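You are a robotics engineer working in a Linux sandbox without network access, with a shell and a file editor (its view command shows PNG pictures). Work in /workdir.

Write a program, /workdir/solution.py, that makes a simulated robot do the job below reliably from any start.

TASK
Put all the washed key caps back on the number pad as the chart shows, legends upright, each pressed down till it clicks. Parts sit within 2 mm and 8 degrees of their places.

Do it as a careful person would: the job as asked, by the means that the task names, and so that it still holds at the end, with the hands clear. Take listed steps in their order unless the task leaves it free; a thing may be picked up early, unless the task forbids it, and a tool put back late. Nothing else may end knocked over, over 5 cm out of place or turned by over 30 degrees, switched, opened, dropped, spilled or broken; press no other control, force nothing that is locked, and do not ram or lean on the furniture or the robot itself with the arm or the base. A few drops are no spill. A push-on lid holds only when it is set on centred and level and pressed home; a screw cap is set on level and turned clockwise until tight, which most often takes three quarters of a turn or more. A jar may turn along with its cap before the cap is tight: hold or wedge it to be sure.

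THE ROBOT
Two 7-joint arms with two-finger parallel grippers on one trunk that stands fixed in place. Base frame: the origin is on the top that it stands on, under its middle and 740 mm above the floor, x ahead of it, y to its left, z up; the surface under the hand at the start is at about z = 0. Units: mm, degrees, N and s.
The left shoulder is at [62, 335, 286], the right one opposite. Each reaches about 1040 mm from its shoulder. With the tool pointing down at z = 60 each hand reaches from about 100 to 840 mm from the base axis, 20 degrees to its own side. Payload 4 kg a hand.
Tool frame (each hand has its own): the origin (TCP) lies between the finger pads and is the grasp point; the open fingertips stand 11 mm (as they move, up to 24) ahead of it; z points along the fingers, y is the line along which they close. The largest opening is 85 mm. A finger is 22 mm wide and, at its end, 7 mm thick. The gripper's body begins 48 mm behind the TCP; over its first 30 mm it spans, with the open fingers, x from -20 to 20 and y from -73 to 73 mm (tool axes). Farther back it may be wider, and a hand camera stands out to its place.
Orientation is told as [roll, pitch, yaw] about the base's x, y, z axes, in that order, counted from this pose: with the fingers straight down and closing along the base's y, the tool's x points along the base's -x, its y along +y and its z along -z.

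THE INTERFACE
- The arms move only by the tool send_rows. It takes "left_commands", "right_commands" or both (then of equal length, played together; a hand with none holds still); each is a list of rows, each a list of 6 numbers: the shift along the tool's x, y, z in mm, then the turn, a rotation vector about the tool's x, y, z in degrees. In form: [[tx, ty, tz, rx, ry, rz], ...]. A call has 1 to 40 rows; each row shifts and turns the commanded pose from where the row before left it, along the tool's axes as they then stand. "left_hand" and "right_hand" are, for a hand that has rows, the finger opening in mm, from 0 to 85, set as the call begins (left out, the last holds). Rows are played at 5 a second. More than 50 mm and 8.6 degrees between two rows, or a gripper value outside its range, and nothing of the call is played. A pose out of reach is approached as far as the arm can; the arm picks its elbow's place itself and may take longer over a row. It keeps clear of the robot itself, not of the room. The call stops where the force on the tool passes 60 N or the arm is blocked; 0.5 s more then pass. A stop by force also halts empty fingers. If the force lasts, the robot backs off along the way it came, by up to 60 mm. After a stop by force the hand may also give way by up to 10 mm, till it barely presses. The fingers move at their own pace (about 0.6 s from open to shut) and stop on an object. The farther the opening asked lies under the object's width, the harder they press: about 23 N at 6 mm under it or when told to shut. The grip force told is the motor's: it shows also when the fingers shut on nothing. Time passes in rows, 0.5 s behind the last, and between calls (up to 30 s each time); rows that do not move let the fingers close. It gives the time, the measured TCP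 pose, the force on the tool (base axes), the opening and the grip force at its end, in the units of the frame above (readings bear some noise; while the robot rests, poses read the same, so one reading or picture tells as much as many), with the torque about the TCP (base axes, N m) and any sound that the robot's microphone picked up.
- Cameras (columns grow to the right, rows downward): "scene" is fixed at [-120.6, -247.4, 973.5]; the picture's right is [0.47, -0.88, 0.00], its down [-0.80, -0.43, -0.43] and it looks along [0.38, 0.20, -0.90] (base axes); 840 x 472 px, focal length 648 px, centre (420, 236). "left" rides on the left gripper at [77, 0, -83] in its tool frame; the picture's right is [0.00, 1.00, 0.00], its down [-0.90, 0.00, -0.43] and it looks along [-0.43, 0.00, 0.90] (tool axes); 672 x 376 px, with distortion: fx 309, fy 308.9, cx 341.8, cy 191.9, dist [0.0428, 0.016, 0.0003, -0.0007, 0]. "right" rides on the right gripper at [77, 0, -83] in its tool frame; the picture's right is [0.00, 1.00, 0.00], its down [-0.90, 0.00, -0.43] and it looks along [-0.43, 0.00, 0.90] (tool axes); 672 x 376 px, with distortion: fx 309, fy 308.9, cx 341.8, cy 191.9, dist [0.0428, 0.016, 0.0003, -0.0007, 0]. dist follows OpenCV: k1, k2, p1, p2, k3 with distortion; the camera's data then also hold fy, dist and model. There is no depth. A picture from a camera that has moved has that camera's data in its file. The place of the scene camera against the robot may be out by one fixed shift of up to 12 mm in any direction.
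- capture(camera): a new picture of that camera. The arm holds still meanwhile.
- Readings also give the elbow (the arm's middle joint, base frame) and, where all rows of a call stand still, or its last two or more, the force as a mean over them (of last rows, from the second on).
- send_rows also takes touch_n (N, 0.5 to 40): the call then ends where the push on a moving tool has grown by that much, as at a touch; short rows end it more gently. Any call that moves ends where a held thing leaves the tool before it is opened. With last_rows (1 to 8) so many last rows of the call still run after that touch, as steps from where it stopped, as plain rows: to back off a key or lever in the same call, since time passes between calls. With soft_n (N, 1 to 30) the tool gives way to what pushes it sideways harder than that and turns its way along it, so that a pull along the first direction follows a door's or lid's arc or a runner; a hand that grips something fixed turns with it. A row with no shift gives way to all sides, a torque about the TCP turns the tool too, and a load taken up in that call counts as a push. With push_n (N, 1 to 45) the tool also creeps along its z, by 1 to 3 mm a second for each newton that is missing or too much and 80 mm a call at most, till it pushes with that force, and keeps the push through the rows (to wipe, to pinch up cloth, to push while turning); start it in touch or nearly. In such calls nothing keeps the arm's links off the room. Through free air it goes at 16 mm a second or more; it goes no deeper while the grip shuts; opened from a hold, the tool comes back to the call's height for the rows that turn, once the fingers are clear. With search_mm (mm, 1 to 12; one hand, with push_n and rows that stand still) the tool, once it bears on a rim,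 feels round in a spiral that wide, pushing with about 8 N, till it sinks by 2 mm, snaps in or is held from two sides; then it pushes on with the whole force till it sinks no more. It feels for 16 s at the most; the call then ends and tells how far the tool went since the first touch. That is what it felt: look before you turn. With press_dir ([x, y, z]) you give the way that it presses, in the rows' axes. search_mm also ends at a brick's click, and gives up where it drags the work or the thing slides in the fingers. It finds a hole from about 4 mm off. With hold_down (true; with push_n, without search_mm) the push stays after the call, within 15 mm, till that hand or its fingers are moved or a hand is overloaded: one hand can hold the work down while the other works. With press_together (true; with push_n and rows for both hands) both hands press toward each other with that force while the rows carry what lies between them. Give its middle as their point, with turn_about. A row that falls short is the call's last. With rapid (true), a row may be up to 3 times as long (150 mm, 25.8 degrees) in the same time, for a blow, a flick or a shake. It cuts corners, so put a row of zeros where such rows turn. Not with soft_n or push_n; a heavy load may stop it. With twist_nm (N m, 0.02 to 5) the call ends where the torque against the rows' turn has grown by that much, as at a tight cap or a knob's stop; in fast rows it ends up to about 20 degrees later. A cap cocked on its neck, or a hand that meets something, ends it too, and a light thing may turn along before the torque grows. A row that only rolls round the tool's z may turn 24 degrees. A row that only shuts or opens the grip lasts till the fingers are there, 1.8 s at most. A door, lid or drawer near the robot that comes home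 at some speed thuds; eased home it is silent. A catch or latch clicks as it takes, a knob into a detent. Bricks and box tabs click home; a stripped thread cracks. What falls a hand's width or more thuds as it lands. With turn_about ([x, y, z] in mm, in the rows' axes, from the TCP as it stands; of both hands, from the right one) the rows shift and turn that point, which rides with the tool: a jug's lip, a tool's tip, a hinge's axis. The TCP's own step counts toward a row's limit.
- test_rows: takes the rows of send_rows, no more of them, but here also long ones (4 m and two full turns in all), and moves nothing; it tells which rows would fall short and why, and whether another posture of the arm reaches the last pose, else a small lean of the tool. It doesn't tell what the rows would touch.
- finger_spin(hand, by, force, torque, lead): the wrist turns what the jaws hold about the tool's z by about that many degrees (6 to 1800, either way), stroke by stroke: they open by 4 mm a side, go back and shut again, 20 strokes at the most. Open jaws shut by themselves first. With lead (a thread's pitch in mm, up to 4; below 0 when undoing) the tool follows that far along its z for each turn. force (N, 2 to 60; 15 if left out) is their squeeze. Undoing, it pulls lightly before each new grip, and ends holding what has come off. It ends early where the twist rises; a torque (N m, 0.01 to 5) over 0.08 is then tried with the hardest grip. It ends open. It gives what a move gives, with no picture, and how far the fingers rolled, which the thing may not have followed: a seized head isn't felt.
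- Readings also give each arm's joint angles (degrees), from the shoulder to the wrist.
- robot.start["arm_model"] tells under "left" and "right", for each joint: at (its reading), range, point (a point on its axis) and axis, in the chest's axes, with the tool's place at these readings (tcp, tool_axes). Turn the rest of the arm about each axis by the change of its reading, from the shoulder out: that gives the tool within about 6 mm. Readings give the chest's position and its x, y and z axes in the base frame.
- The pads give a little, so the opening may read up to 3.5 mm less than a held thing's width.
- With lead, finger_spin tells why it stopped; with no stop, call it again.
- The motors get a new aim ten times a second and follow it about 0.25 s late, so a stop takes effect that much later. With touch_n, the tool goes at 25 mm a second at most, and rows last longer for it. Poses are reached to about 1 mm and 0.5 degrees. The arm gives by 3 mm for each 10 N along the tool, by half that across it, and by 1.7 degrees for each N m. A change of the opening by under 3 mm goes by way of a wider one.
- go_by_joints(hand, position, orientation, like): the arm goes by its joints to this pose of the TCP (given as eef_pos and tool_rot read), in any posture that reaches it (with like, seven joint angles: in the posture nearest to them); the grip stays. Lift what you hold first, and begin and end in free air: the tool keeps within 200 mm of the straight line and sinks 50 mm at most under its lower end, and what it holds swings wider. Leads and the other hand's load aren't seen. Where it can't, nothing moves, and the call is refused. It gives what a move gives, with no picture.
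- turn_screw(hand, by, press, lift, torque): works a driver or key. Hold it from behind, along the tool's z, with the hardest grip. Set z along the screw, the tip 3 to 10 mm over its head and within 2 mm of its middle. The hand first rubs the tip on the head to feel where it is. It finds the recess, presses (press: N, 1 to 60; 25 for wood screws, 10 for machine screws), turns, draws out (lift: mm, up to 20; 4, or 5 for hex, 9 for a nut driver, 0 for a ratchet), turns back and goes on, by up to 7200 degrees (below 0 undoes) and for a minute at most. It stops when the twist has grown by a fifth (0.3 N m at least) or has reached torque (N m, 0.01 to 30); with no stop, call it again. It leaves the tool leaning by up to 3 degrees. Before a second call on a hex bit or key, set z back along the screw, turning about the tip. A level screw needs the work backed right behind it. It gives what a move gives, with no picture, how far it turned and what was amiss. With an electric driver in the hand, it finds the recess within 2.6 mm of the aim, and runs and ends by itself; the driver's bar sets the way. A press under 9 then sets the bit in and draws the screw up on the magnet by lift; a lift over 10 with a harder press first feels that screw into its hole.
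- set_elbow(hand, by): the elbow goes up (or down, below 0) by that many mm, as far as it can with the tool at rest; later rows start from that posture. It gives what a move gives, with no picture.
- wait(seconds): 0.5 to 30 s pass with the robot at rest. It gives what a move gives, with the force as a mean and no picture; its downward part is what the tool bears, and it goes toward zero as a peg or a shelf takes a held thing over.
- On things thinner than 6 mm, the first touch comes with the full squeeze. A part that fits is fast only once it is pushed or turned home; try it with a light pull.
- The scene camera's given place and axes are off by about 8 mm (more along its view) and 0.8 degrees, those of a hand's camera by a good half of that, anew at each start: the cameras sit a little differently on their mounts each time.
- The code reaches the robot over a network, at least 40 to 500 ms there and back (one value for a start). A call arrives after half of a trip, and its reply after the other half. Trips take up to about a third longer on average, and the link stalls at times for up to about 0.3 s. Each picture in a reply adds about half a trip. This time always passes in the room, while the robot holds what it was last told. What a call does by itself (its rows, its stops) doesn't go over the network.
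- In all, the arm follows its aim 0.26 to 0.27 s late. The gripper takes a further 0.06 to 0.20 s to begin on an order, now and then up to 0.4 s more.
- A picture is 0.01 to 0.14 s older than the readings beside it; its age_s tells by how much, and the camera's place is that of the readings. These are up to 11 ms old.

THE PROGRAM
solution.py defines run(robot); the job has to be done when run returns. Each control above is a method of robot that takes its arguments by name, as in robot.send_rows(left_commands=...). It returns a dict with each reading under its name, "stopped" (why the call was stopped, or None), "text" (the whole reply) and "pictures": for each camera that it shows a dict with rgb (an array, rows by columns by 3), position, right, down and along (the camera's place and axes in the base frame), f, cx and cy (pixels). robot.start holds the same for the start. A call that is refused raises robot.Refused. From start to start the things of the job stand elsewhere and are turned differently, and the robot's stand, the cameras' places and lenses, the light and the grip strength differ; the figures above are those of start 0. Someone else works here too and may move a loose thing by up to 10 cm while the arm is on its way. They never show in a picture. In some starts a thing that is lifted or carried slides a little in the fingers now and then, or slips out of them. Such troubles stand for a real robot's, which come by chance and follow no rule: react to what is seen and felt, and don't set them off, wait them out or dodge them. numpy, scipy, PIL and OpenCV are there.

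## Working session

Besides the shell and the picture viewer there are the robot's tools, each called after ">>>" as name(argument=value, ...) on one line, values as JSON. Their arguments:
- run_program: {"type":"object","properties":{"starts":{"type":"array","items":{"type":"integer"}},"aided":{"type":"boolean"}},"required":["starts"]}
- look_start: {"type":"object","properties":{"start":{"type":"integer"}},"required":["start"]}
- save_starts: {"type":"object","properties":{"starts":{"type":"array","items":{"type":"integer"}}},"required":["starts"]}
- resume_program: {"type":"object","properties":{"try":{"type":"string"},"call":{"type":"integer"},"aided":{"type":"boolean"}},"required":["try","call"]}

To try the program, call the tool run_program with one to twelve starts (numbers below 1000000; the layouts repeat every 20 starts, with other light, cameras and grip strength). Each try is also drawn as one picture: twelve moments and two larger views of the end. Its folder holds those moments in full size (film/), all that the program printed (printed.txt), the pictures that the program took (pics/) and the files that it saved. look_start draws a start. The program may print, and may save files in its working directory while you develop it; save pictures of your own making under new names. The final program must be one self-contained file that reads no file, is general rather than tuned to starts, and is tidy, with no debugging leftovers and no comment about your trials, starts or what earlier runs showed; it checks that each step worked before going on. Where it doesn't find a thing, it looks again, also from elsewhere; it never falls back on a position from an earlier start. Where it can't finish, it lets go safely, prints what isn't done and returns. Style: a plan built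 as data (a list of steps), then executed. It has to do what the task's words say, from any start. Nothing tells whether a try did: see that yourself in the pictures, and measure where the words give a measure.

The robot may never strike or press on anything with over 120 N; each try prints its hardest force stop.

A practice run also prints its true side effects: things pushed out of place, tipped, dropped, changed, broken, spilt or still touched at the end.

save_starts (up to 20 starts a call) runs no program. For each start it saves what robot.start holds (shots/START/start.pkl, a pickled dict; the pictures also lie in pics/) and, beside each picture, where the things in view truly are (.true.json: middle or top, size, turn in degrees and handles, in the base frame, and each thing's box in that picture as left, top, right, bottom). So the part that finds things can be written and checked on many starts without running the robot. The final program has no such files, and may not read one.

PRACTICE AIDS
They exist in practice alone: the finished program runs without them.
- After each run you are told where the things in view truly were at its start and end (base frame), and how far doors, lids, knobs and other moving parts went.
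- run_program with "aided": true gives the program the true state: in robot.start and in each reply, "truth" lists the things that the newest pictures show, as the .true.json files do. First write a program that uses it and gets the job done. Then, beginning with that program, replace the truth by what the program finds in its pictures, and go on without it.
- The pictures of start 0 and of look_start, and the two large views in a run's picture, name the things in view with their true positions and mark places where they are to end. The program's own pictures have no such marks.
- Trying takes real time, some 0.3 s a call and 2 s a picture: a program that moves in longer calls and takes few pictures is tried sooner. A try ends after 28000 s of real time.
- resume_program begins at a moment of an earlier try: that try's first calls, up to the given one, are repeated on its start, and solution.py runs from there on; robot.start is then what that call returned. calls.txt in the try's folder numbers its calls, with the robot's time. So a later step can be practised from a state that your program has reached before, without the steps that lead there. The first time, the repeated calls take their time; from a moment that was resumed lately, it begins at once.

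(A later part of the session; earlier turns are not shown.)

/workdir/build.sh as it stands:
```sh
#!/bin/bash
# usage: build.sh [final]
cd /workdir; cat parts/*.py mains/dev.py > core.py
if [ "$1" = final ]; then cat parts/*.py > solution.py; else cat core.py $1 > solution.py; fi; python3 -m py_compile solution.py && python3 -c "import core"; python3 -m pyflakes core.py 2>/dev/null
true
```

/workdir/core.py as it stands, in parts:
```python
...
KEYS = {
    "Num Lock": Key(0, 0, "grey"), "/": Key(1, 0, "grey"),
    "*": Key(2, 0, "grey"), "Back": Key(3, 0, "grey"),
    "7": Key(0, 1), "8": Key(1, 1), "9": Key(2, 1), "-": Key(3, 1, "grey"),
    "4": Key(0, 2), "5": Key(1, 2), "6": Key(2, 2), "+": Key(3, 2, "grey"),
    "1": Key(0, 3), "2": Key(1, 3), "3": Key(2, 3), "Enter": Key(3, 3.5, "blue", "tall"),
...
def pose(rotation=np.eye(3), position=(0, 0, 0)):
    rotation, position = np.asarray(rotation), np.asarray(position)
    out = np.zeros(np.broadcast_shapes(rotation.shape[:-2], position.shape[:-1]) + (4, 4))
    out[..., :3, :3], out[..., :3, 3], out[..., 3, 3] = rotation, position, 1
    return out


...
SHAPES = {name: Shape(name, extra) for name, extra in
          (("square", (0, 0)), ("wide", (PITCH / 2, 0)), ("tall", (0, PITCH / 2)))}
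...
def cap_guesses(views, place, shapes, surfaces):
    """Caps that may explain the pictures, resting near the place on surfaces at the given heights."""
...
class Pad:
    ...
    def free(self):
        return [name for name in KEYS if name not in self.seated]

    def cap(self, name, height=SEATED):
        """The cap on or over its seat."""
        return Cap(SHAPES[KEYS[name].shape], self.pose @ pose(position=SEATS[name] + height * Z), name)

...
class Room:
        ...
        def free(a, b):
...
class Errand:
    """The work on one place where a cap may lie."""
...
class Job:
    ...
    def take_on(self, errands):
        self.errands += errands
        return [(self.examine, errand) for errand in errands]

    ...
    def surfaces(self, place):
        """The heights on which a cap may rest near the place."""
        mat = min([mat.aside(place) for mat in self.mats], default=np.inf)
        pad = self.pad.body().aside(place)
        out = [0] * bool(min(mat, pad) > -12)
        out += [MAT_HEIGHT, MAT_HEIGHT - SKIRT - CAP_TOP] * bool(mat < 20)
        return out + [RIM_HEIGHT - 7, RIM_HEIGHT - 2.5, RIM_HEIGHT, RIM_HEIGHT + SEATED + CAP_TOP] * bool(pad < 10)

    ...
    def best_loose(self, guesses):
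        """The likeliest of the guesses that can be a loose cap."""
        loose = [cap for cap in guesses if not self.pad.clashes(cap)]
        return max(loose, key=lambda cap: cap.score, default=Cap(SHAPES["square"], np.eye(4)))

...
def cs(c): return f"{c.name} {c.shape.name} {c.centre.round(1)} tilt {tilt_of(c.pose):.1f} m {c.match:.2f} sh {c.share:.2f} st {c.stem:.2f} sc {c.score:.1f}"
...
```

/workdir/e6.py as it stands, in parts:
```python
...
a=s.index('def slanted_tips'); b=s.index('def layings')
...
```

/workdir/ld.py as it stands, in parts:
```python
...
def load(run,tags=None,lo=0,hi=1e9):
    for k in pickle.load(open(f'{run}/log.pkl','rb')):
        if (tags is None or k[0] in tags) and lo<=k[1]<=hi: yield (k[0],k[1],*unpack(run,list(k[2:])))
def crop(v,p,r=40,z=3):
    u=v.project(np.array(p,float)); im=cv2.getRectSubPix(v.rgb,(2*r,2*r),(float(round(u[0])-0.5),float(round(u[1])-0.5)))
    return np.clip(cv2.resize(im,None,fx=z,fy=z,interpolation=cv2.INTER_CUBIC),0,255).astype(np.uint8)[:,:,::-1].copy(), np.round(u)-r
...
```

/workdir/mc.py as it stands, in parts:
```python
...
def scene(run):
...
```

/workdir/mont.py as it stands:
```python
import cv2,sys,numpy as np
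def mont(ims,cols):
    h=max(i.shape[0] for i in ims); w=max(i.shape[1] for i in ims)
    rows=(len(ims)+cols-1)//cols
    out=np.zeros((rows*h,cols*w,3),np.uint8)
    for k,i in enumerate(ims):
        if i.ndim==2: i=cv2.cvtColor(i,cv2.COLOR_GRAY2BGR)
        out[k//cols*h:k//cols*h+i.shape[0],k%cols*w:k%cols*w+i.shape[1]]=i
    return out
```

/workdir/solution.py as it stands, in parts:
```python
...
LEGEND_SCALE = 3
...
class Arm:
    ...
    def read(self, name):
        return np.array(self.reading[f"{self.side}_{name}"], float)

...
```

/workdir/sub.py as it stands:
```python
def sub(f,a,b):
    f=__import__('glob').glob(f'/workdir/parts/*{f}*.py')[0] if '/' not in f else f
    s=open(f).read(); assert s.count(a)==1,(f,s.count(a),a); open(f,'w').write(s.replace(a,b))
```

```bash
cd /workdir && python3 - <<'E'
from ld import *
run='runs/024_start130'
ims=[]
for k in load(run,['track'],440,690):
    if k[1] in range(448,470) or k[1] in range(620,626) or k[1] in range(666,672):
        v=k[2][0]; im,o=crop(v,[345,-58,20],110,2); cv2.putText(im,str(k[1]),(4,20),0,0.7,(0,0,255),2); ims.append(im)
cv2.imwrite('v/a.png',mont(ims,4))
E
awk -F'[][]' '$2>=1789 && $2<=1890' runs/024_start130/log.txt | grep -vE "go_b|keys|send" | cut -c1-200 | head -30
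```

```text
[1789]  survey 2 16 [(368, -56, 1.0), (336, -216, 1.0), (56, -460, 0.75), (134, -462, 0.71), (338, 270, 0.62), (166, -502, 0.67), (438, 128, 0.75), (470, 242, 0.58), (410, 246, 0.5), (118, -466, 0.67)
[1789] STEP examine #852 (array([368., -56.,  13.]), None)
[1804]  identify 3 * square [356.8 -61.7  24.2] tilt 96.8 m 0.94 sh 0.80 st 0.59 sc 22.3 1.6s
[1808]  grip left SLANT lean 29 hold [ 0.  24.4  7.3] open 25.0 hover 50 cost 6.5 neighbours [] 3.7s
[1808] STEP pick #860 (array([357., -62.,  24.]), '*')
[1813]   seen * square [356.4 -62.7  24.2] tilt 96.8 m 0.95 sh 0.65 st 0.10 sc 18.6
[1813]  again [-0.4 -0.6  0.3  0.  -0.  -0.4]
[1815]  lower -0.15 miss [-0.56 -0.31]
[1817] STEP lay #867 (array([357., -62.,  24.]), '*')
[1823]  lower 2.6 miss [ 0.18 -0.7 ]
[1825] STEP examine #871 (array([ 272., -201.,   20.]), '*')
[1832]  identify 2 * square [ 271.9 -200.8   21.2] tilt 52.7 m 0.92 sh 0.88 st 0.40 sc 28.1 0.8s
[1837]  grip left SLANT lean 30 hold [ 0.  11.3 20.4] open 25.0 hover 50 cost 1.9 neighbours [] 4.9s
[1837] STEP pick #876 (array([ 272., -201.,   21.]), '*')
[1842]   seen * square [ 272.  -200.1   21.2] tilt 52.7 m 0.95 sh 0.85 st 0.00 sc 26.5
[1842]  again [ 0.1  0.4 -0.3 -0.  -0.  -0.6]
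[1844]  lower -0.39 miss [ 0.25 -0.27]
[1846] STEP lay #882 (array([ 272., -201.,   21.]), '*')
[1854]  lower 4.79 miss [ 0.35 -0.52]
[1855] STEP examine #886 (array([ 272., -243.,   23.]), '*')
[1863]  identify 2 * square [ 272.6 -243.    22. ] tilt 0.0 m 0.95 sh 0.89 st 0.00 sc 33.7 0.8s
[1864]  grip left straight lean 0 hold [ 0.   0.  28.7] open 25.0 hover 50 cost -7.1 neighbours [] 0.4s
[1864] STEP pick #891 (array([ 273., -243.,   22.]), '*')
[1866]   seen * square [ 272.8 -243.1   22. ] tilt 0.1 m 0.95 sh 0.88 st 0.00 sc 28.5
[1866]  again [ 0.2 -0.1  0.   0.   0.1  0. ]
[1868]  lower -0.3 miss [ 0.11 -0.64]
[1870] STEP insert #897 (array([ 273., -243.,   22.]), '*')
[1875]   seen * square [336.8 -70.1  47.1] tilt 0.3 m 0.96 sh 0.83 st 0.00 sc 19.6
[1875]  inhand [ 0.5  0.2  0.  -0.   0.1  0.3] held [ 0.3  0.2 29.1] 0.5s
[1876]  track True [ 0.2  0.7  0.2 -0.  -0.   0.6] 14/14 [] 0.3s
```

View /workdir/v/a.png

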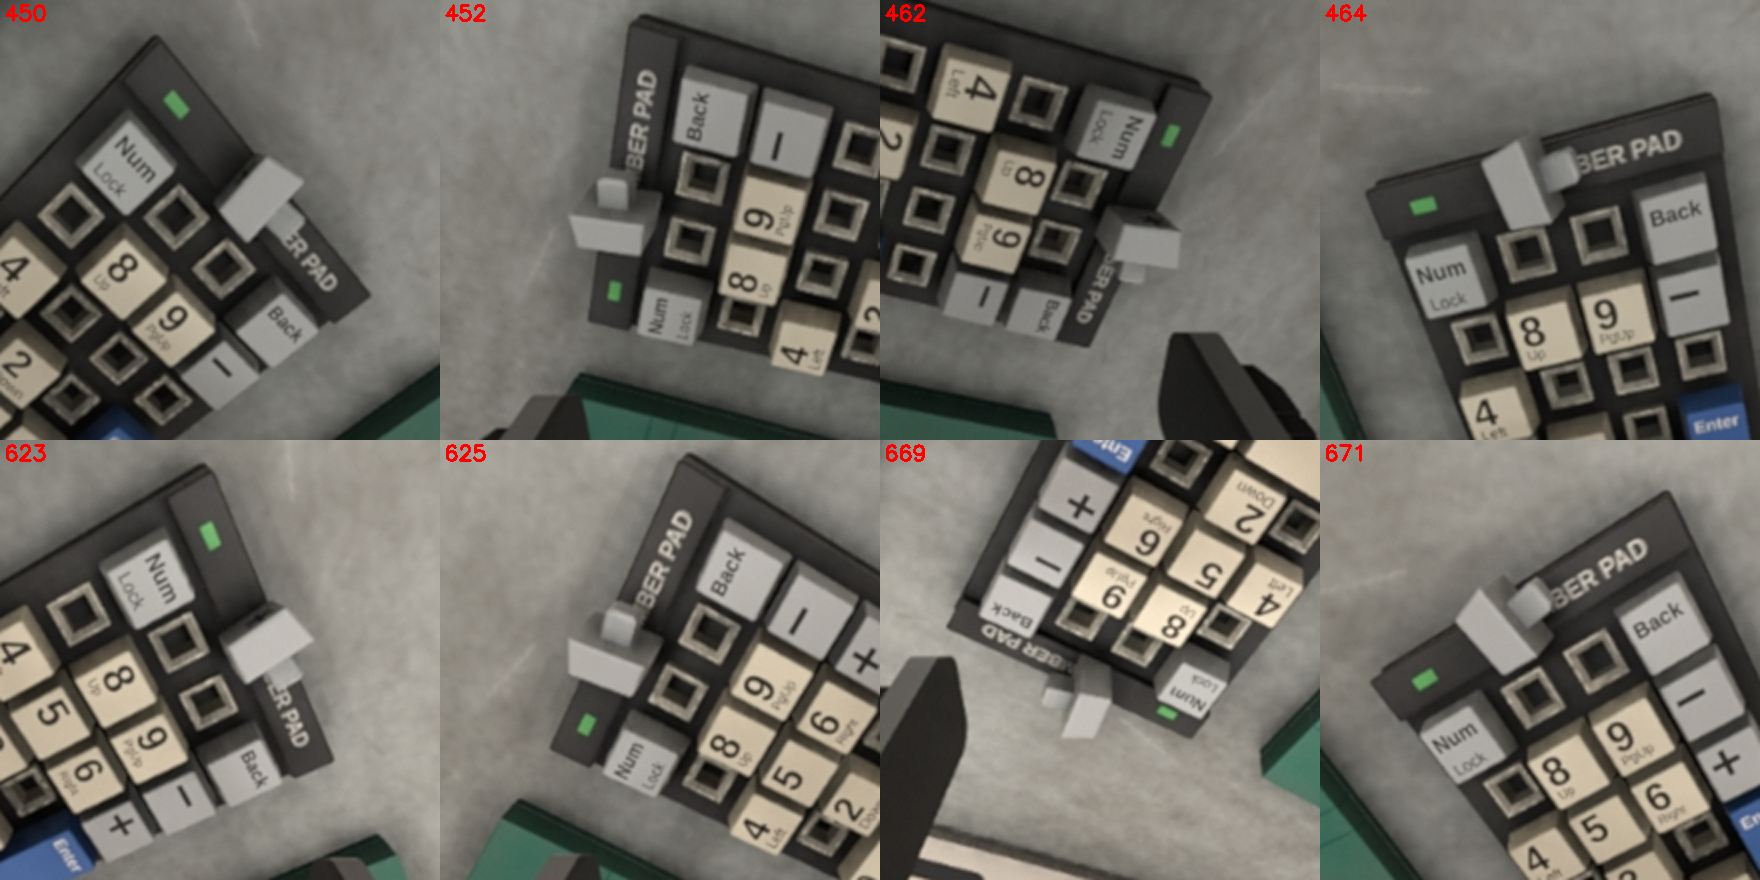

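```bash
cd /workdir && mkdir -p vers/v6 && cp parts/* vers/v6/ && python3 - <<'E'
from sub import sub
sub('55_pad','''    def bears(self, cap):''','''    def ledge(self, names):
        """The places on the lamp's bar, where a dropped cap may come to rest, behind any of these seats."""
        return [self.cap(name, 8).centre + 17 * self.pose[:3, 1] for name in names if KEYS[name].row == 0]

    def bears(self, cap):''')
sub('80_job','''        errands = [Errand(self.pad.cap(name, 8).centre, thorough=True) for name in amiss]
        return self.take_on(errands) + [(self.check_pad, True)] * (not second)''','''        places = [self.pad.cap(name, 8).centre for name in amiss] + self.pad.ledge(amiss)
        return self.take_on([Errand(place, thorough=True) for place in places]) + [(self.check_pad, True)] * (not second)''')
sub('80_job','''                   if doubt[i] <= len(self.progress) and free[i] > 0.15]
''','''                   if doubt[i] <= len(self.progress) and free[i] > 0.15]
        errands += [Errand(place) for place in self.pad.ledge(KEYS) if self.progress]
''')
E
./build.sh; awk 'length>120{print FILENAME": "$0}' parts/[0-8]*.py; cat mc.py | head -30
```

```text
parts/80_job.py:         return self.take_on([Errand(place, thorough=True) for place in places]) + [(self.check_pad, True)] * (not second)
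from ld import *
import os,re
np.set_printoptions(suppress=True,precision=1,linewidth=200)
def scene(run):
    n=int(re.search(r'start(\d+)',run)[1])%20
    f=f'v/scene_{os.path.basename(run)}.pkl'
    if not os.path.exists(f):
        _,_,views,pad=next(load(run,['survey'])); mats,spots=find_mats(views)
        F=next(load(run,['floor']))
        pickle.dump((pad.pose,mats,spots,F[2]),open(f,'wb'))
    P,mats,spots,floor=pickle.load(open(f,'rb'))
    job=fake_job(n); job.pad=Pad(P); job.mats,job.spots=mats,spots; job.room.chart_line=P[0,3]+110
    job.floor0=np.unpackbits(floor)[:380*700].reshape(380,700)>0
    return job
def sample(job,rng):
    while True:
        job.pad.seated=list(rng.permutation(list(KEYS))[:rng.integers(0,18)])
        shape=SHAPES['wide' if rng.random()<0.11 else 'square']
        k=rng.choice([1,2,3,4,5,7,9],p=[.3,.05,.15,.05,.15,.15,.15])
        R=turn(Z,rng.uniform(0,360))@shape.rests[k]
        if shape.height(R)>12: continue
        p=np.array([rng.uniform(0,500),rng.uniform(-380,380),0])
        if rng.random()<0.15: p=np.array([rng.uniform(20,110),rng.uniform(-90,90),0])
        if rng.random()<0.25: p[:2]=job.pad.centre[:2]+rng.uniform(-75,75,2)
        solids=[*job.pad.boxes(),*job.mats]
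        pts=shape.points
        for h in (0,13,15.4,26.1):
            T=pose(R,p+(h+shape.height(R))*Z); q=apply(T,pts)
            d=min(b.distance(q).min() for b in solids)
            if d>-0.3: break
```

```bash
cd /workdir && python3 - <<'E'
from sub import sub
sub('80_job','''        return self.take_on([Errand(place, thorough=True) for place in places]) + [(self.check_pad, True)] * (not second)''','''        errands = [Errand(place, thorough=True) for place in places]
        return self.take_on(errands) + [(self.check_pad, True)] * (not second)''')
E
./build.sh; cat > t38.py <<'E'
from ld import *
from mc import scene
from multiprocessing import Pool
def one(a):
    run,lo,hi=a; out=[]
    job=scene(run)
    K=[k for k in load(run,['track'],lo,hi)]
    if hi>1e8: K=K[-2:]
    views=[k[2][0] for k in K[:2]]; job.pad=K[1][3]
    if not job.pad.free: job.pad.seated=job.pad.seated[:-1]
    for p in job.pad.ledge(KEYS):
        c=job.best_loose(cap_guesses(views,p,[SHAPES['square'],SHAPES['wide']],job.surfaces(p)))
        out.append(f"{run} {p.round()} {cs(c)} likely {c.likely} sure {c.sure}")
    return out
if __name__=='__main__':
    jobs=[('runs/024_start130',448,453),('runs/024_start130',620,626),('runs/024_start130',666,672)]+[(r,0,1e9) for r in sorted(glob.glob('runs/024_*'))]
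    for o in Pool(6).map(one,jobs): print('\n'.join(o))
E
python3 t38.py
```

```text
runs/024_start130 [354. -33.  23.] None square [340.  -32.3  15.1] tilt 48.5 m 0.18 sh 0.60 st 0.18 sc 5.5 likely False sure False
runs/024_start130 [354. -52.  23.] None square [354.8 -61.2  24.5] tilt 96.7 m 0.00 sh 0.76 st 0.57 sc 20.5 likely True sure True
runs/024_start130 [354. -71.  23.] None square [354.8 -61.2  24.5] tilt 96.7 m 0.00 sh 0.76 st 0.57 sc 20.5 likely True sure True
runs/024_start130 [354. -90.  23.] None square [0. 0. 0.] tilt 0.0 m 0.00 sh 0.00 st 0.00 sc 0.0 likely False sure False
runs/024_start130 [355. -31.  23.] None square [0. 0. 0.] tilt 0.0 m 0.00 sh 0.00 st 0.00 sc 0.0 likely False sure False
runs/024_start130 [354. -50.  23.] None square [355.3 -59.6  25.2] tilt 97.0 m 0.00 sh 0.77 st 0.52 sc 19.5 likely True sure True
runs/024_start130 [354. -69.  23.] None square [355.3 -59.6  25.2] tilt 97.0 m 0.00 sh 0.77 st 0.52 sc 19.5 likely True sure True
runs/024_start130 [354. -88.  23.] None square [0. 0. 0.] tilt 0.0 m 0.00 sh 0.00 st 0.00 sc 0.0 likely False sure False
runs/024_start130 [355. -31.  23.] None square [0. 0. 0.] tilt 0.0 m 0.00 sh 0.00 st 0.00 sc 0.0 likely False sure False
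runs/024_start130 [354. -50.  23.] None square [356.4 -60.4  25.3] tilt 96.9 m 0.00 sh 0.71 st 0.50 sc 18.9 likely True sure True
runs/024_start130 [354. -69.  23.] None square [356.5 -60.4  25.3] tilt 96.9 m 0.00 sh 0.71 st 0.51 sc 19.1 likely True sure True
runs/024_start130 [354. -88.  23.] None square [0. 0. 0.] tilt 0.0 m 0.00 sh 0.00 st 0.00 sc 0.0 likely False sure False
runs/024_start120 [353. -82.  23.] None square [0. 0. 0.] tilt 0.0 m 0.00 sh 0.00 st 0.00 sc 0.0 likely False sure False
runs/024_start120 [ 353. -101.   23.] None square [0. 0. 0.] tilt 0.0 m 0.00 sh 0.00 st 0.00 sc 0.0 likely False sure False
runs/024_start120 [ 354. -120.   23.] None square [0. 0. 0.] tilt 0.0 m 0.00 sh 0.00 st 0.00 sc 0.0 likely False sure False
runs/024_start120 [ 354. -139.   23.] None square [0. 0. 0.] tilt 0.0 m 0.00 sh 0.00 st 0.00 sc 0.0 likely False sure False
runs/024_start121 [357.  22.  23.] None square [0. 0. 0.] tilt 0.0 m 0.00 sh 0.00 st 0.00 sc 0.0 likely False sure False
runs/024_start121 [358.   3.  23.] None square [0. 0. 0.] tilt 0.0 m 0.00 sh 0.00 st 0.00 sc 0.0 likely False sure False
runs/024_start121 [358. -16.  23.] None square [0. 0. 0.] tilt 0.0 m 0.00 sh 0.00 st 0.00 sc 0.0 likely False sure False
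runs/024_start121 [359. -35.  23.] None square [0. 0. 0.] tilt 0.0 m 0.00 sh 0.00 st 0.00 sc 0.0 likely False sure False
runs/024_start123 [356. -32.  23.] None square [0. 0. 0.] tilt 0.0 m 0.00 sh 0.00 st 0.00 sc 0.0 likely False sure False
runs/024_start123 [356. -51.  23.] None square [0. 0. 0.] tilt 0.0 m 0.00 sh 0.00 st 0.00 sc 0.0 likely False sure False
runs/024_start123 [356. -70.  23.] None square [0. 0. 0.] tilt 0.0 m 0.00 sh 0.00 st 0.00 sc 0.0 likely False sure False
runs/024_start123 [357. -89.  23.] None square [0. 0. 0.] tilt 0.0 m 0.00 sh 0.00 st 0.00 sc 0.0 likely False sure False
runs/024_start125 [355. -80.  23.] None square [342.  -80.5  24. ] tilt 47.0 m 0.23 sh 0.50 st 0.18 sc 0.3 likely False sure False
runs/024_start125 [356. -99.  23.] None square [0. 0. 0.] tilt 0.0 m 0.00 sh 0.00 st 0.00 sc 0.0 likely False sure False
runs/024_start125 [ 357. -118.   23.] None square [0. 0. 0.] tilt 0.0 m 0.00 sh 0.00 st 0.00 sc 0.0 likely False sure False
runs/024_start125 [ 358. -137.   23.] None square [0. 0. 0.] tilt 0.0 m 0.00 sh 0.00 st 0.00 sc 0.0 likely False sure False
runs/024_start130 [355. -34.  23.] None square [0. 0. 0.] tilt 0.0 m 0.00 sh 0.00 st 0.00 sc 0.0 likely False sure False
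runs/024_start130 [355. -53.  23.] None square [341.7 -58.5  10. ] tilt 176.9 m 0.00 sh 0.52 st 0.19 sc 9.3 likely True sure False
runs/024_start130 [355. -72.  23.] None square [0. 0. 0.] tilt 0.0 m 0.00 sh 0.00 st 0.00 sc 0.0 likely False sure False
runs/024_start130 [355. -91.  23.] None square [0. 0. 0.] tilt 0.0 m 0.00 sh 0.00 st 0.00 sc 0.0 likely False sure False
runs/024_start131 [358.  17.  23.] None square [0. 0. 0.] tilt 0.0 m 0.00 sh 0.00 st 0.00 sc 0.0 likely False sure False
runs/024_start131 [357.  -2.  23.] None square [344.5  -1.8  22.3] tilt 177.9 m 0.00 sh 0.50 st 0.24 sc 9.0 likely True sure False
runs/024_start131 [356. -21.  23.] None wide [338.8  -9.4  25.4] tilt 7.8 m 0.14 sh 0.68 st 0.00 sc 9.2 likely True sure False
runs/024_start131 [356. -40.  23.] None square [0. 0. 0.] tilt 0.0 m 0.00 sh 0.00 st 0.00 sc 0.0 likely False sure False
runs/024_start133 [354.  20.  23.] None square [0. 0. 0.] tilt 0.0 m 0.00 sh 0.00 st 0.00 sc 0.0 likely False sure False
runs/024_start133 [354.   1.  23.] None square [340.9 -12.5  10.2] tilt 176.7 m 0.00 sh 0.49 st 0.29 sc 8.0 likely False sure False
runs/024_start133 [354. -18.  23.] None square [341.  -17.9  23.2] tilt 175.6 m 0.00 sh 0.51 st 0.32 sc 9.7 likely True sure True
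runs/024_start133 [354. -37.  23.] None square [0. 0. 0.] tilt 0.0 m 0.00 sh 0.00 st 0.00 sc 0.0 likely False sure False
runs/024_start134 [357.  19.  23.] None wide [339.3  15.3  16.6] tilt 24.5 m 0.08 sh 0.56 st 0.00 sc -2.1 likely False sure False
runs/024_start134 [356.  -0.  23.] None square [341.9   0.   15.6] tilt 49.3 m 0.30 sh 0.48 st 0.16 sc 1.3 likely False sure False
runs/024_start134 [356. -19.  23.] None square [0. 0. 0.] tilt 0.0 m 0.00 sh 0.00 st 0.00 sc 0.0 likely False sure False
runs/024_start134 [356. -38.  23.] None square [0. 0. 0.] tilt 0.0 m 0.00 sh 0.00 st 0.00 sc 0.0 likely False sure False
runs/024_start136 [357.  19.  23.] None square [0. 0. 0.] tilt 0.0 m 0.00 sh 0.00 st 0.00 sc 0.0 likely False sure False
runs/024_start136 [357.   0.  23.] None square [0. 0. 0.] tilt 0.0 m 0.00 sh 0.00 st 0.00 sc 0.0 likely False sure False
runs/024_start136 [357. -19.  23.] None square [0. 0. 0.] tilt 0.0 m 0.00 sh 0.00 st 0.00 sc 0.0 likely False sure False
runs/024_start136 [357. -38.  23.] None square [0. 0. 0.] tilt 0.0 m 0.00 sh 0.00 st 0.00 sc 0.0 likely False sure False
runs/024_start137 [355. -82.  23.] None square [0. 0. 0.] tilt 0.0 m 0.00 sh 0.00 st 0.00 sc 0.0 likely False sure False
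runs/024_start137 [ 355. -101.   23.] None square [0. 0. 0.] tilt 0.0 m 0.00 sh 0.00 st 0.00 sc 0.0 likely False sure False
runs/024_start137 [ 355. -121.   23.] None square [0. 0. 0.] tilt 0.0 m 0.00 sh 0.00 st 0.00 sc 0.0 likely False sure False
runs/024_start137 [ 355. -140.   23.] None wide [ 362.1 -135.1    7.5] tilt 96.7 m 0.00 sh 0.55 st 0.03 sc 16.3 likely True sure False
runs/024_start138 [356.  19.  23.] None square [0. 0. 0.] tilt 0.0 m 0.00 sh 0.00 st 0.00 sc 0.0 likely False sure False
runs/024_start138 [356.   0.  23.] None square [0. 0. 0.] tilt 0.0 m 0.00 sh 0.00 st 0.00 sc 0.0 likely False sure False
runs/024_start138 [356. -19.  23.] None square [0. 0. 0.] tilt 0.0 m 0.00 sh 0.00 st 0.00 sc 0.0 likely False sure False
runs/024_start138 [356. -38.  23.] None square [0. 0. 0.] tilt 0.0 m 0.00 sh 0.00 st 0.00 sc 0.0 likely False sure False
runs/024_start139 [ 353. -130.   23.] None square [0. 0. 0.] tilt 0.0 m 0.00 sh 0.00 st 0.00 sc 0.0 likely False sure False
runs/024_start139 [ 353. -149.   23.] None square [0. 0. 0.] tilt 0.0 m 0.00 sh 0.00 st 0.00 sc 0.0 likely False sure False
runs/024_start139 [ 353. -168.   23.] None square [0. 0. 0.] tilt 0.0 m 0.00 sh 0.00 st 0.00 sc 0.0 likely False sure False
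runs/024_start139 [ 354. -187.   23.] None wide [ 334.2 -167.9   23.6] tilt 26.3 m 0.14 sh 0.60 st 0.00 sc 1.1 likely False sure False
```

```bash
cd /workdir && for r in 125 139; do grep -B11 -A5 -E "didn't close|sits badly" runs/024_start$r/log.txt | grep -vE "go_b|keys" | cut -c1-190; echo; done
```

```text
[519]   #91 send l 3 hand=25 t=338.3 2.5s [227.9 129.9  82.3] [  0.1 -30.   90.1] F [ 0.2 -0.4 -0.3] gap 25.2   
[522]   #94 send l 12 ch_n=3 t=343.6 1.2s [226.2 157.6  80.2] [  0.2 -22.5 121.2] F [0.  0.4 0.1] gap 25.2   
[523]   seen Num Lock square [222. 165.   9.] tilt 0.1 m 0.87 sh 0.77 st 0.13 sc 22.3
[523]  again [ 0.4 -0.6 -0.3 -0.1 -0.   1.3]
[526]   #96 send l 16 ch_n=3 t=347.9 2.4s [227.  157.2  32.5] [  0.2 -22.5 122.2] F [-0.7  0.2  0.6] gap 25.2   
[526]   #97 send l 1 ch_n=3 t=348.7 0.5s [227.3 156.7  31.4] [  0.2 -22.4 122.2] F [-0.2  0.   0.6] gap 25.2   
[526]  lower -0.2 miss [ 0.48 -0.71]
[527]   #98 send l 3 hand=0 t=350.1 0.9s [227.2 156.8  31.4] [  0.2 -22.5 122.2] F [0.  0.1 0.3] gap 0.1   
[528]   #99 send l 3 hand=25 t=351.7 0.6s [227.2 156.8  31.4] [  0.2 -22.5 122.2] F [-0.3 -0.8 -0.6] gap 24.9   
[528] PRINT Trouble in the step pick: the fingers didn't close on the cap.
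[528] STEP examine #99 (array([221., 166.,   9.]), 'Num Lock')
[528]   #100 send l 3  t=352.9 0.6s [226.4 159.1 132.6] [  0.2 -22.2 122.3] F [0.2 0.2 0.6] gap 24.9   
[533]   #103 send l 3 hand=85 t=364.3 0.7s [229.9 119.1  65.4] [  0.1   0.1 -75.1] F [-0.2  0.6 -0.3] gap 85.2   
--
[732]  again [-0.2 -0.2  0.   0.2 -0.   0.5]
[734]   #243 send l 16 ch_n=3 t=671.7 1.7s [ 199.2 -132.4   38.9] [   0.1    0.3 -103.8] F [0.6 0.3 0.7] gap 24.5   
[734]   #244 send l 1 ch_n=3 t=672.5 0.3s [ 199.2 -132.3   38.8] [   0.1    0.3 -103.8] F [ 0.4  1.1 -0.1] gap 24.5   
[734]  lower 0.6 miss [0.42 0.57]
[735]   #245 send l 3 hand=0 t=673.9 0.8s [ 199.2 -132.4   38.9] [   0.1    0.3 -103.8] F [-0.1  0.3  0.9] gap 15.2   
[735]   #246 send l 2  t=674.9 0.7s [ 199.  -130.6   88.4] [   0.1    0.3 -103.8] F [-0.4  0.1  0. ] gap 15.2   
[735] STEP insert #246 (array([ 199., -133.,    9.]), '0')
[742]   seen None wide [262.8 -94.1  47.7] tilt 25.9 m 0.48 sh 0.63 st 0.00 sc 4.4
[742]  inhand [  1.5   0.1  -0.1  -0.1 -25.6   0.7] held [ 0.9  0.1 29.3] 0.2s
[742]  track True [ 0.1  0.1 -0.2  0.  -0.  -0. ] 15/15 [] 0.2s
[742] PRINT Trouble in the step insert: the cap sits badly in the fingers.
[742] STEP lay #248 (array([ 199., -133.,    9.]), '0')
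[747]   #250 send l 22 ch_n=2.5 t=692.1 2.7s [ 273.7 -278.2   50.1] [ 0.2 25.7 75.9] F [-0.9  1.   0.4] gap 15.2 TOUCH  
[747]  lower 5.63 miss [0.18 0.7 ]
--
[1381]  grip right straight lean 0 hold [ 0.   0.  28.7] open 25.0 hover 50 cost -6.9 neighbours [] 0.3s
[1381] STEP pick #651 (array([277.,  75.,  22.]), '5')
[1382]   #652 send r 3 hand=25 t=1659.6 1.0s [269.6  61.   72.7] [  -0.1    0.  -120. ] F [ 0.1 -0.5  0. ] gap 25.4   
[1384]   seen 5 square [276.8  74.7  22. ] tilt 0.0 m 0.98 sh 0.85 st 0.00 sc 28.5
[1384]  again [ 0.2  0.1  0.  -0.   0.   1. ]
[1385]   #655 send r 15 ch_n=3 t=1665.1 1.4s [276.1  75.4  51.8] [  -0.2    0.  -134.3] F [-0.7 -0.3 -0.8] gap 25.4   
[1386]   #656 send r 1 ch_n=3 t=1665.9 0.3s [276.2  75.5  52.2] [  -0.2    0.1 -134.3] F [-0.6 -0.5 -1.1] gap 25.4   
[1386]  lower 1.01 miss [-0.58  0.79]
[1386]   #657 send r 3 hand=0 t=1667.4 0.8s [277.6  75.3  56.4] [   0.     0.2 -134.4] F [ 1.3 -2.   7.7] gap 0.1   
[1387]   #658 send r 3 hand=25 t=1669.4 0.9s [277.6  75.2  56.3] [  -0.1    0.1 -134.3] F [ 0.   0.  -0.2] gap 25.1   
[1387] PRINT Trouble in the step pick: the fingers didn't close on the cap.
[1387] STEP examine #658 (array([277.,  75.,  22.]), '5')
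[1388]   #659 send r 1  t=1670.3 0.4s [276.1  74.5  74.8] [  -0.2    0.1 -134.3] F [ 0.1  0.  -0.2] gap 25.1   
[1389]   #661 send r 3 hand=85 t=1673.0 0.6s [266.5  63.7  71.5] [  -0.1    0.1 -134.8] F [ 0.3  0.4 -0.2] gap 85.1   

[1010]  grip right straight lean 0 hold [ 0.   0.  28.7] open 25.0 hover 50 cost -7.0 neighbours [] 0.3s
[1010] STEP pick #420 (array([ 410., -296.,    9.]), 'Num Lock')
[1012]   #421 send r 3 hand=25 t=1195.9 1.1s [ 406.2 -290.1   72.9] [  0.   -0.1 -15.2] F [-0.9 -0.4 -0.3] gap 25.0   
[1015]   seen Num Lock square [ 409.8 -296.4    9. ] tilt 0.0 m 0.95 sh 0.81 st 0.00 sc 26.1
[1015]  again [-0.2 -0.2 -0.   0.   0.   0.1]
[1017]   #424 send r 15 ch_n=3 t=1209.4 1.5s [ 410.1 -296.3   39.7] [   0.    -0.1 -176.1] F [-0.3 -0.1  1.5] gap 25.0 TOUCH  
[1017]  lower 1.43 miss [0.3 0.1]
[1018]   #425 send r 3 hand=0 t=1211.1 0.9s [ 410.7 -296.1   41.9] [  -0.1    0.  -176.1] F [-0.1  0.5  5.1] gap 0.1   
[1019]   #426 send r 3 hand=25 t=1213.2 1.0s [ 410.3 -296.1   41.9] [   0.    -0.1 -176.1] F [ 0.   0.5 -0.9] gap 24.6   
[1019] PRINT Trouble in the step pick: the fingers didn't close on the cap.
[1019] STEP examine #426 (array([ 410., -296.,    9.]), 'Num Lock')
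[1019]   #427 send r 1  t=1214.2 0.4s [ 409.9 -297.3   71.7] [   0.     0.  -176.1] F [ 0.3 -0.4 -0.5] gap 24.6   
[1020]   #429 send r 3 hand=85 t=1217.0 0.6s [ 403.6 -295.6   68.7] [   0.    -0.1 -179.9] F [ 0.   0.4 -0.5] gap 85.2   
--
[1107]  again [ 0.5 -0.3 -0.8  0.   0.  -0.2]
[1109]   #480 send r 15 ch_n=3 t=1357.4 1.5s [328.1 -37.6  37.6] [  0.1  52.6 -45.2] F [0.4 0.7 0.4] gap 25.9   
[1109]  lower -0.85 miss [-0.41  0.31]
[1110]   #481 send r 3 hand=0 t=1358.9 0.8s [328.1 -37.6  37.5] [  0.   52.6 -45.3] F [-0.1 -0.4  0.1] gap 16.4   
[1110]   #482 send r 2  t=1360.0 0.7s [328.  -37.8  88.5] [  0.   52.5 -45.3] F [ 0.8 -0.2 -0.7] gap 16.4   
[1110] STEP insert #482 (array([312., -21.,  21.]), '5')
[1119]   seen 5 square [ 299.3 -150.1   47.4] tilt 4.9 m 0.95 sh 0.86 st 0.25 sc 19.8
[1119]  inhand [0.2 0.1 0.  0.  4.9 0. ] held [ 0.7  0.1 27.8] 0.5s
[1120]  track True [-0.1 -0.3  0.1 -0.   0.   0.3] 10/10 [] 0.3s
[1120] PRINT Trouble in the step insert: the cap sits badly in the fingers.
[1120] STEP lay #485 (array([312., -21.,  21.]), '5')
[1124]   #487 send r 21 ch_n=2.5 t=1380.8 2.7s [274.2  24.3  49.8] [  0.1  -4.7 179.9] F [ 0.4  0.9 -0.6] gap 16.4 TOUCH  
[1124]  lower 3.51 miss [-1.46  0.16]
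```

```bash
cd /workdir && python3 - <<'E'
from sub import sub
sub('95_data',"# The ink of the caps' legends in the order of KEYS: levels 0 to 7, LEGEND_SCALE samples a mm.","# The ink of the caps' legends in the order of KEYS, packed: levels 0 to 7, LEGEND_SCALE samples a mm.")
E
./build.sh final; mkdir -p vers/v7 && cp parts/* vers/v7/ && cp solution.py vers/solution_v7.py
wc -l solution.py; grep -nE "open\(|pickle|imread|imwrite|truth|np\.load|np\.save|import os|time\.|log\(" solution.py | grep -v "np.log"; grep -niE "#.*\b(start [0-9]|trial|run [0-9]|earlier run|debug|todo|hack)" solution.py; awk 'length>120' solution.py | wc -l
python3 - <<'E'
import ast,re
src=open('/workdir/solution.py').read(); t=ast.parse(src)
names=set()
for n in ast.walk(t):
    if isinstance(n,(ast.FunctionDef,ast.ClassDef)): names.add(n.name)
    if isinstance(n,(ast.Import,ast.ImportFrom)): names|={a.asname or a.name for a in n.names}
for n in t.body:
    if isinstance(n,ast.Assign):
        names|={x.id for tg in n.targets for x in ast.walk(tg) if isinstance(x,ast.Name)}
print('unused:',[n for n in names if len(re.findall(r'\b'+n+r'\b',src))<2])
E
```

```text
2169 solution.py
0
unused: ['run']
```

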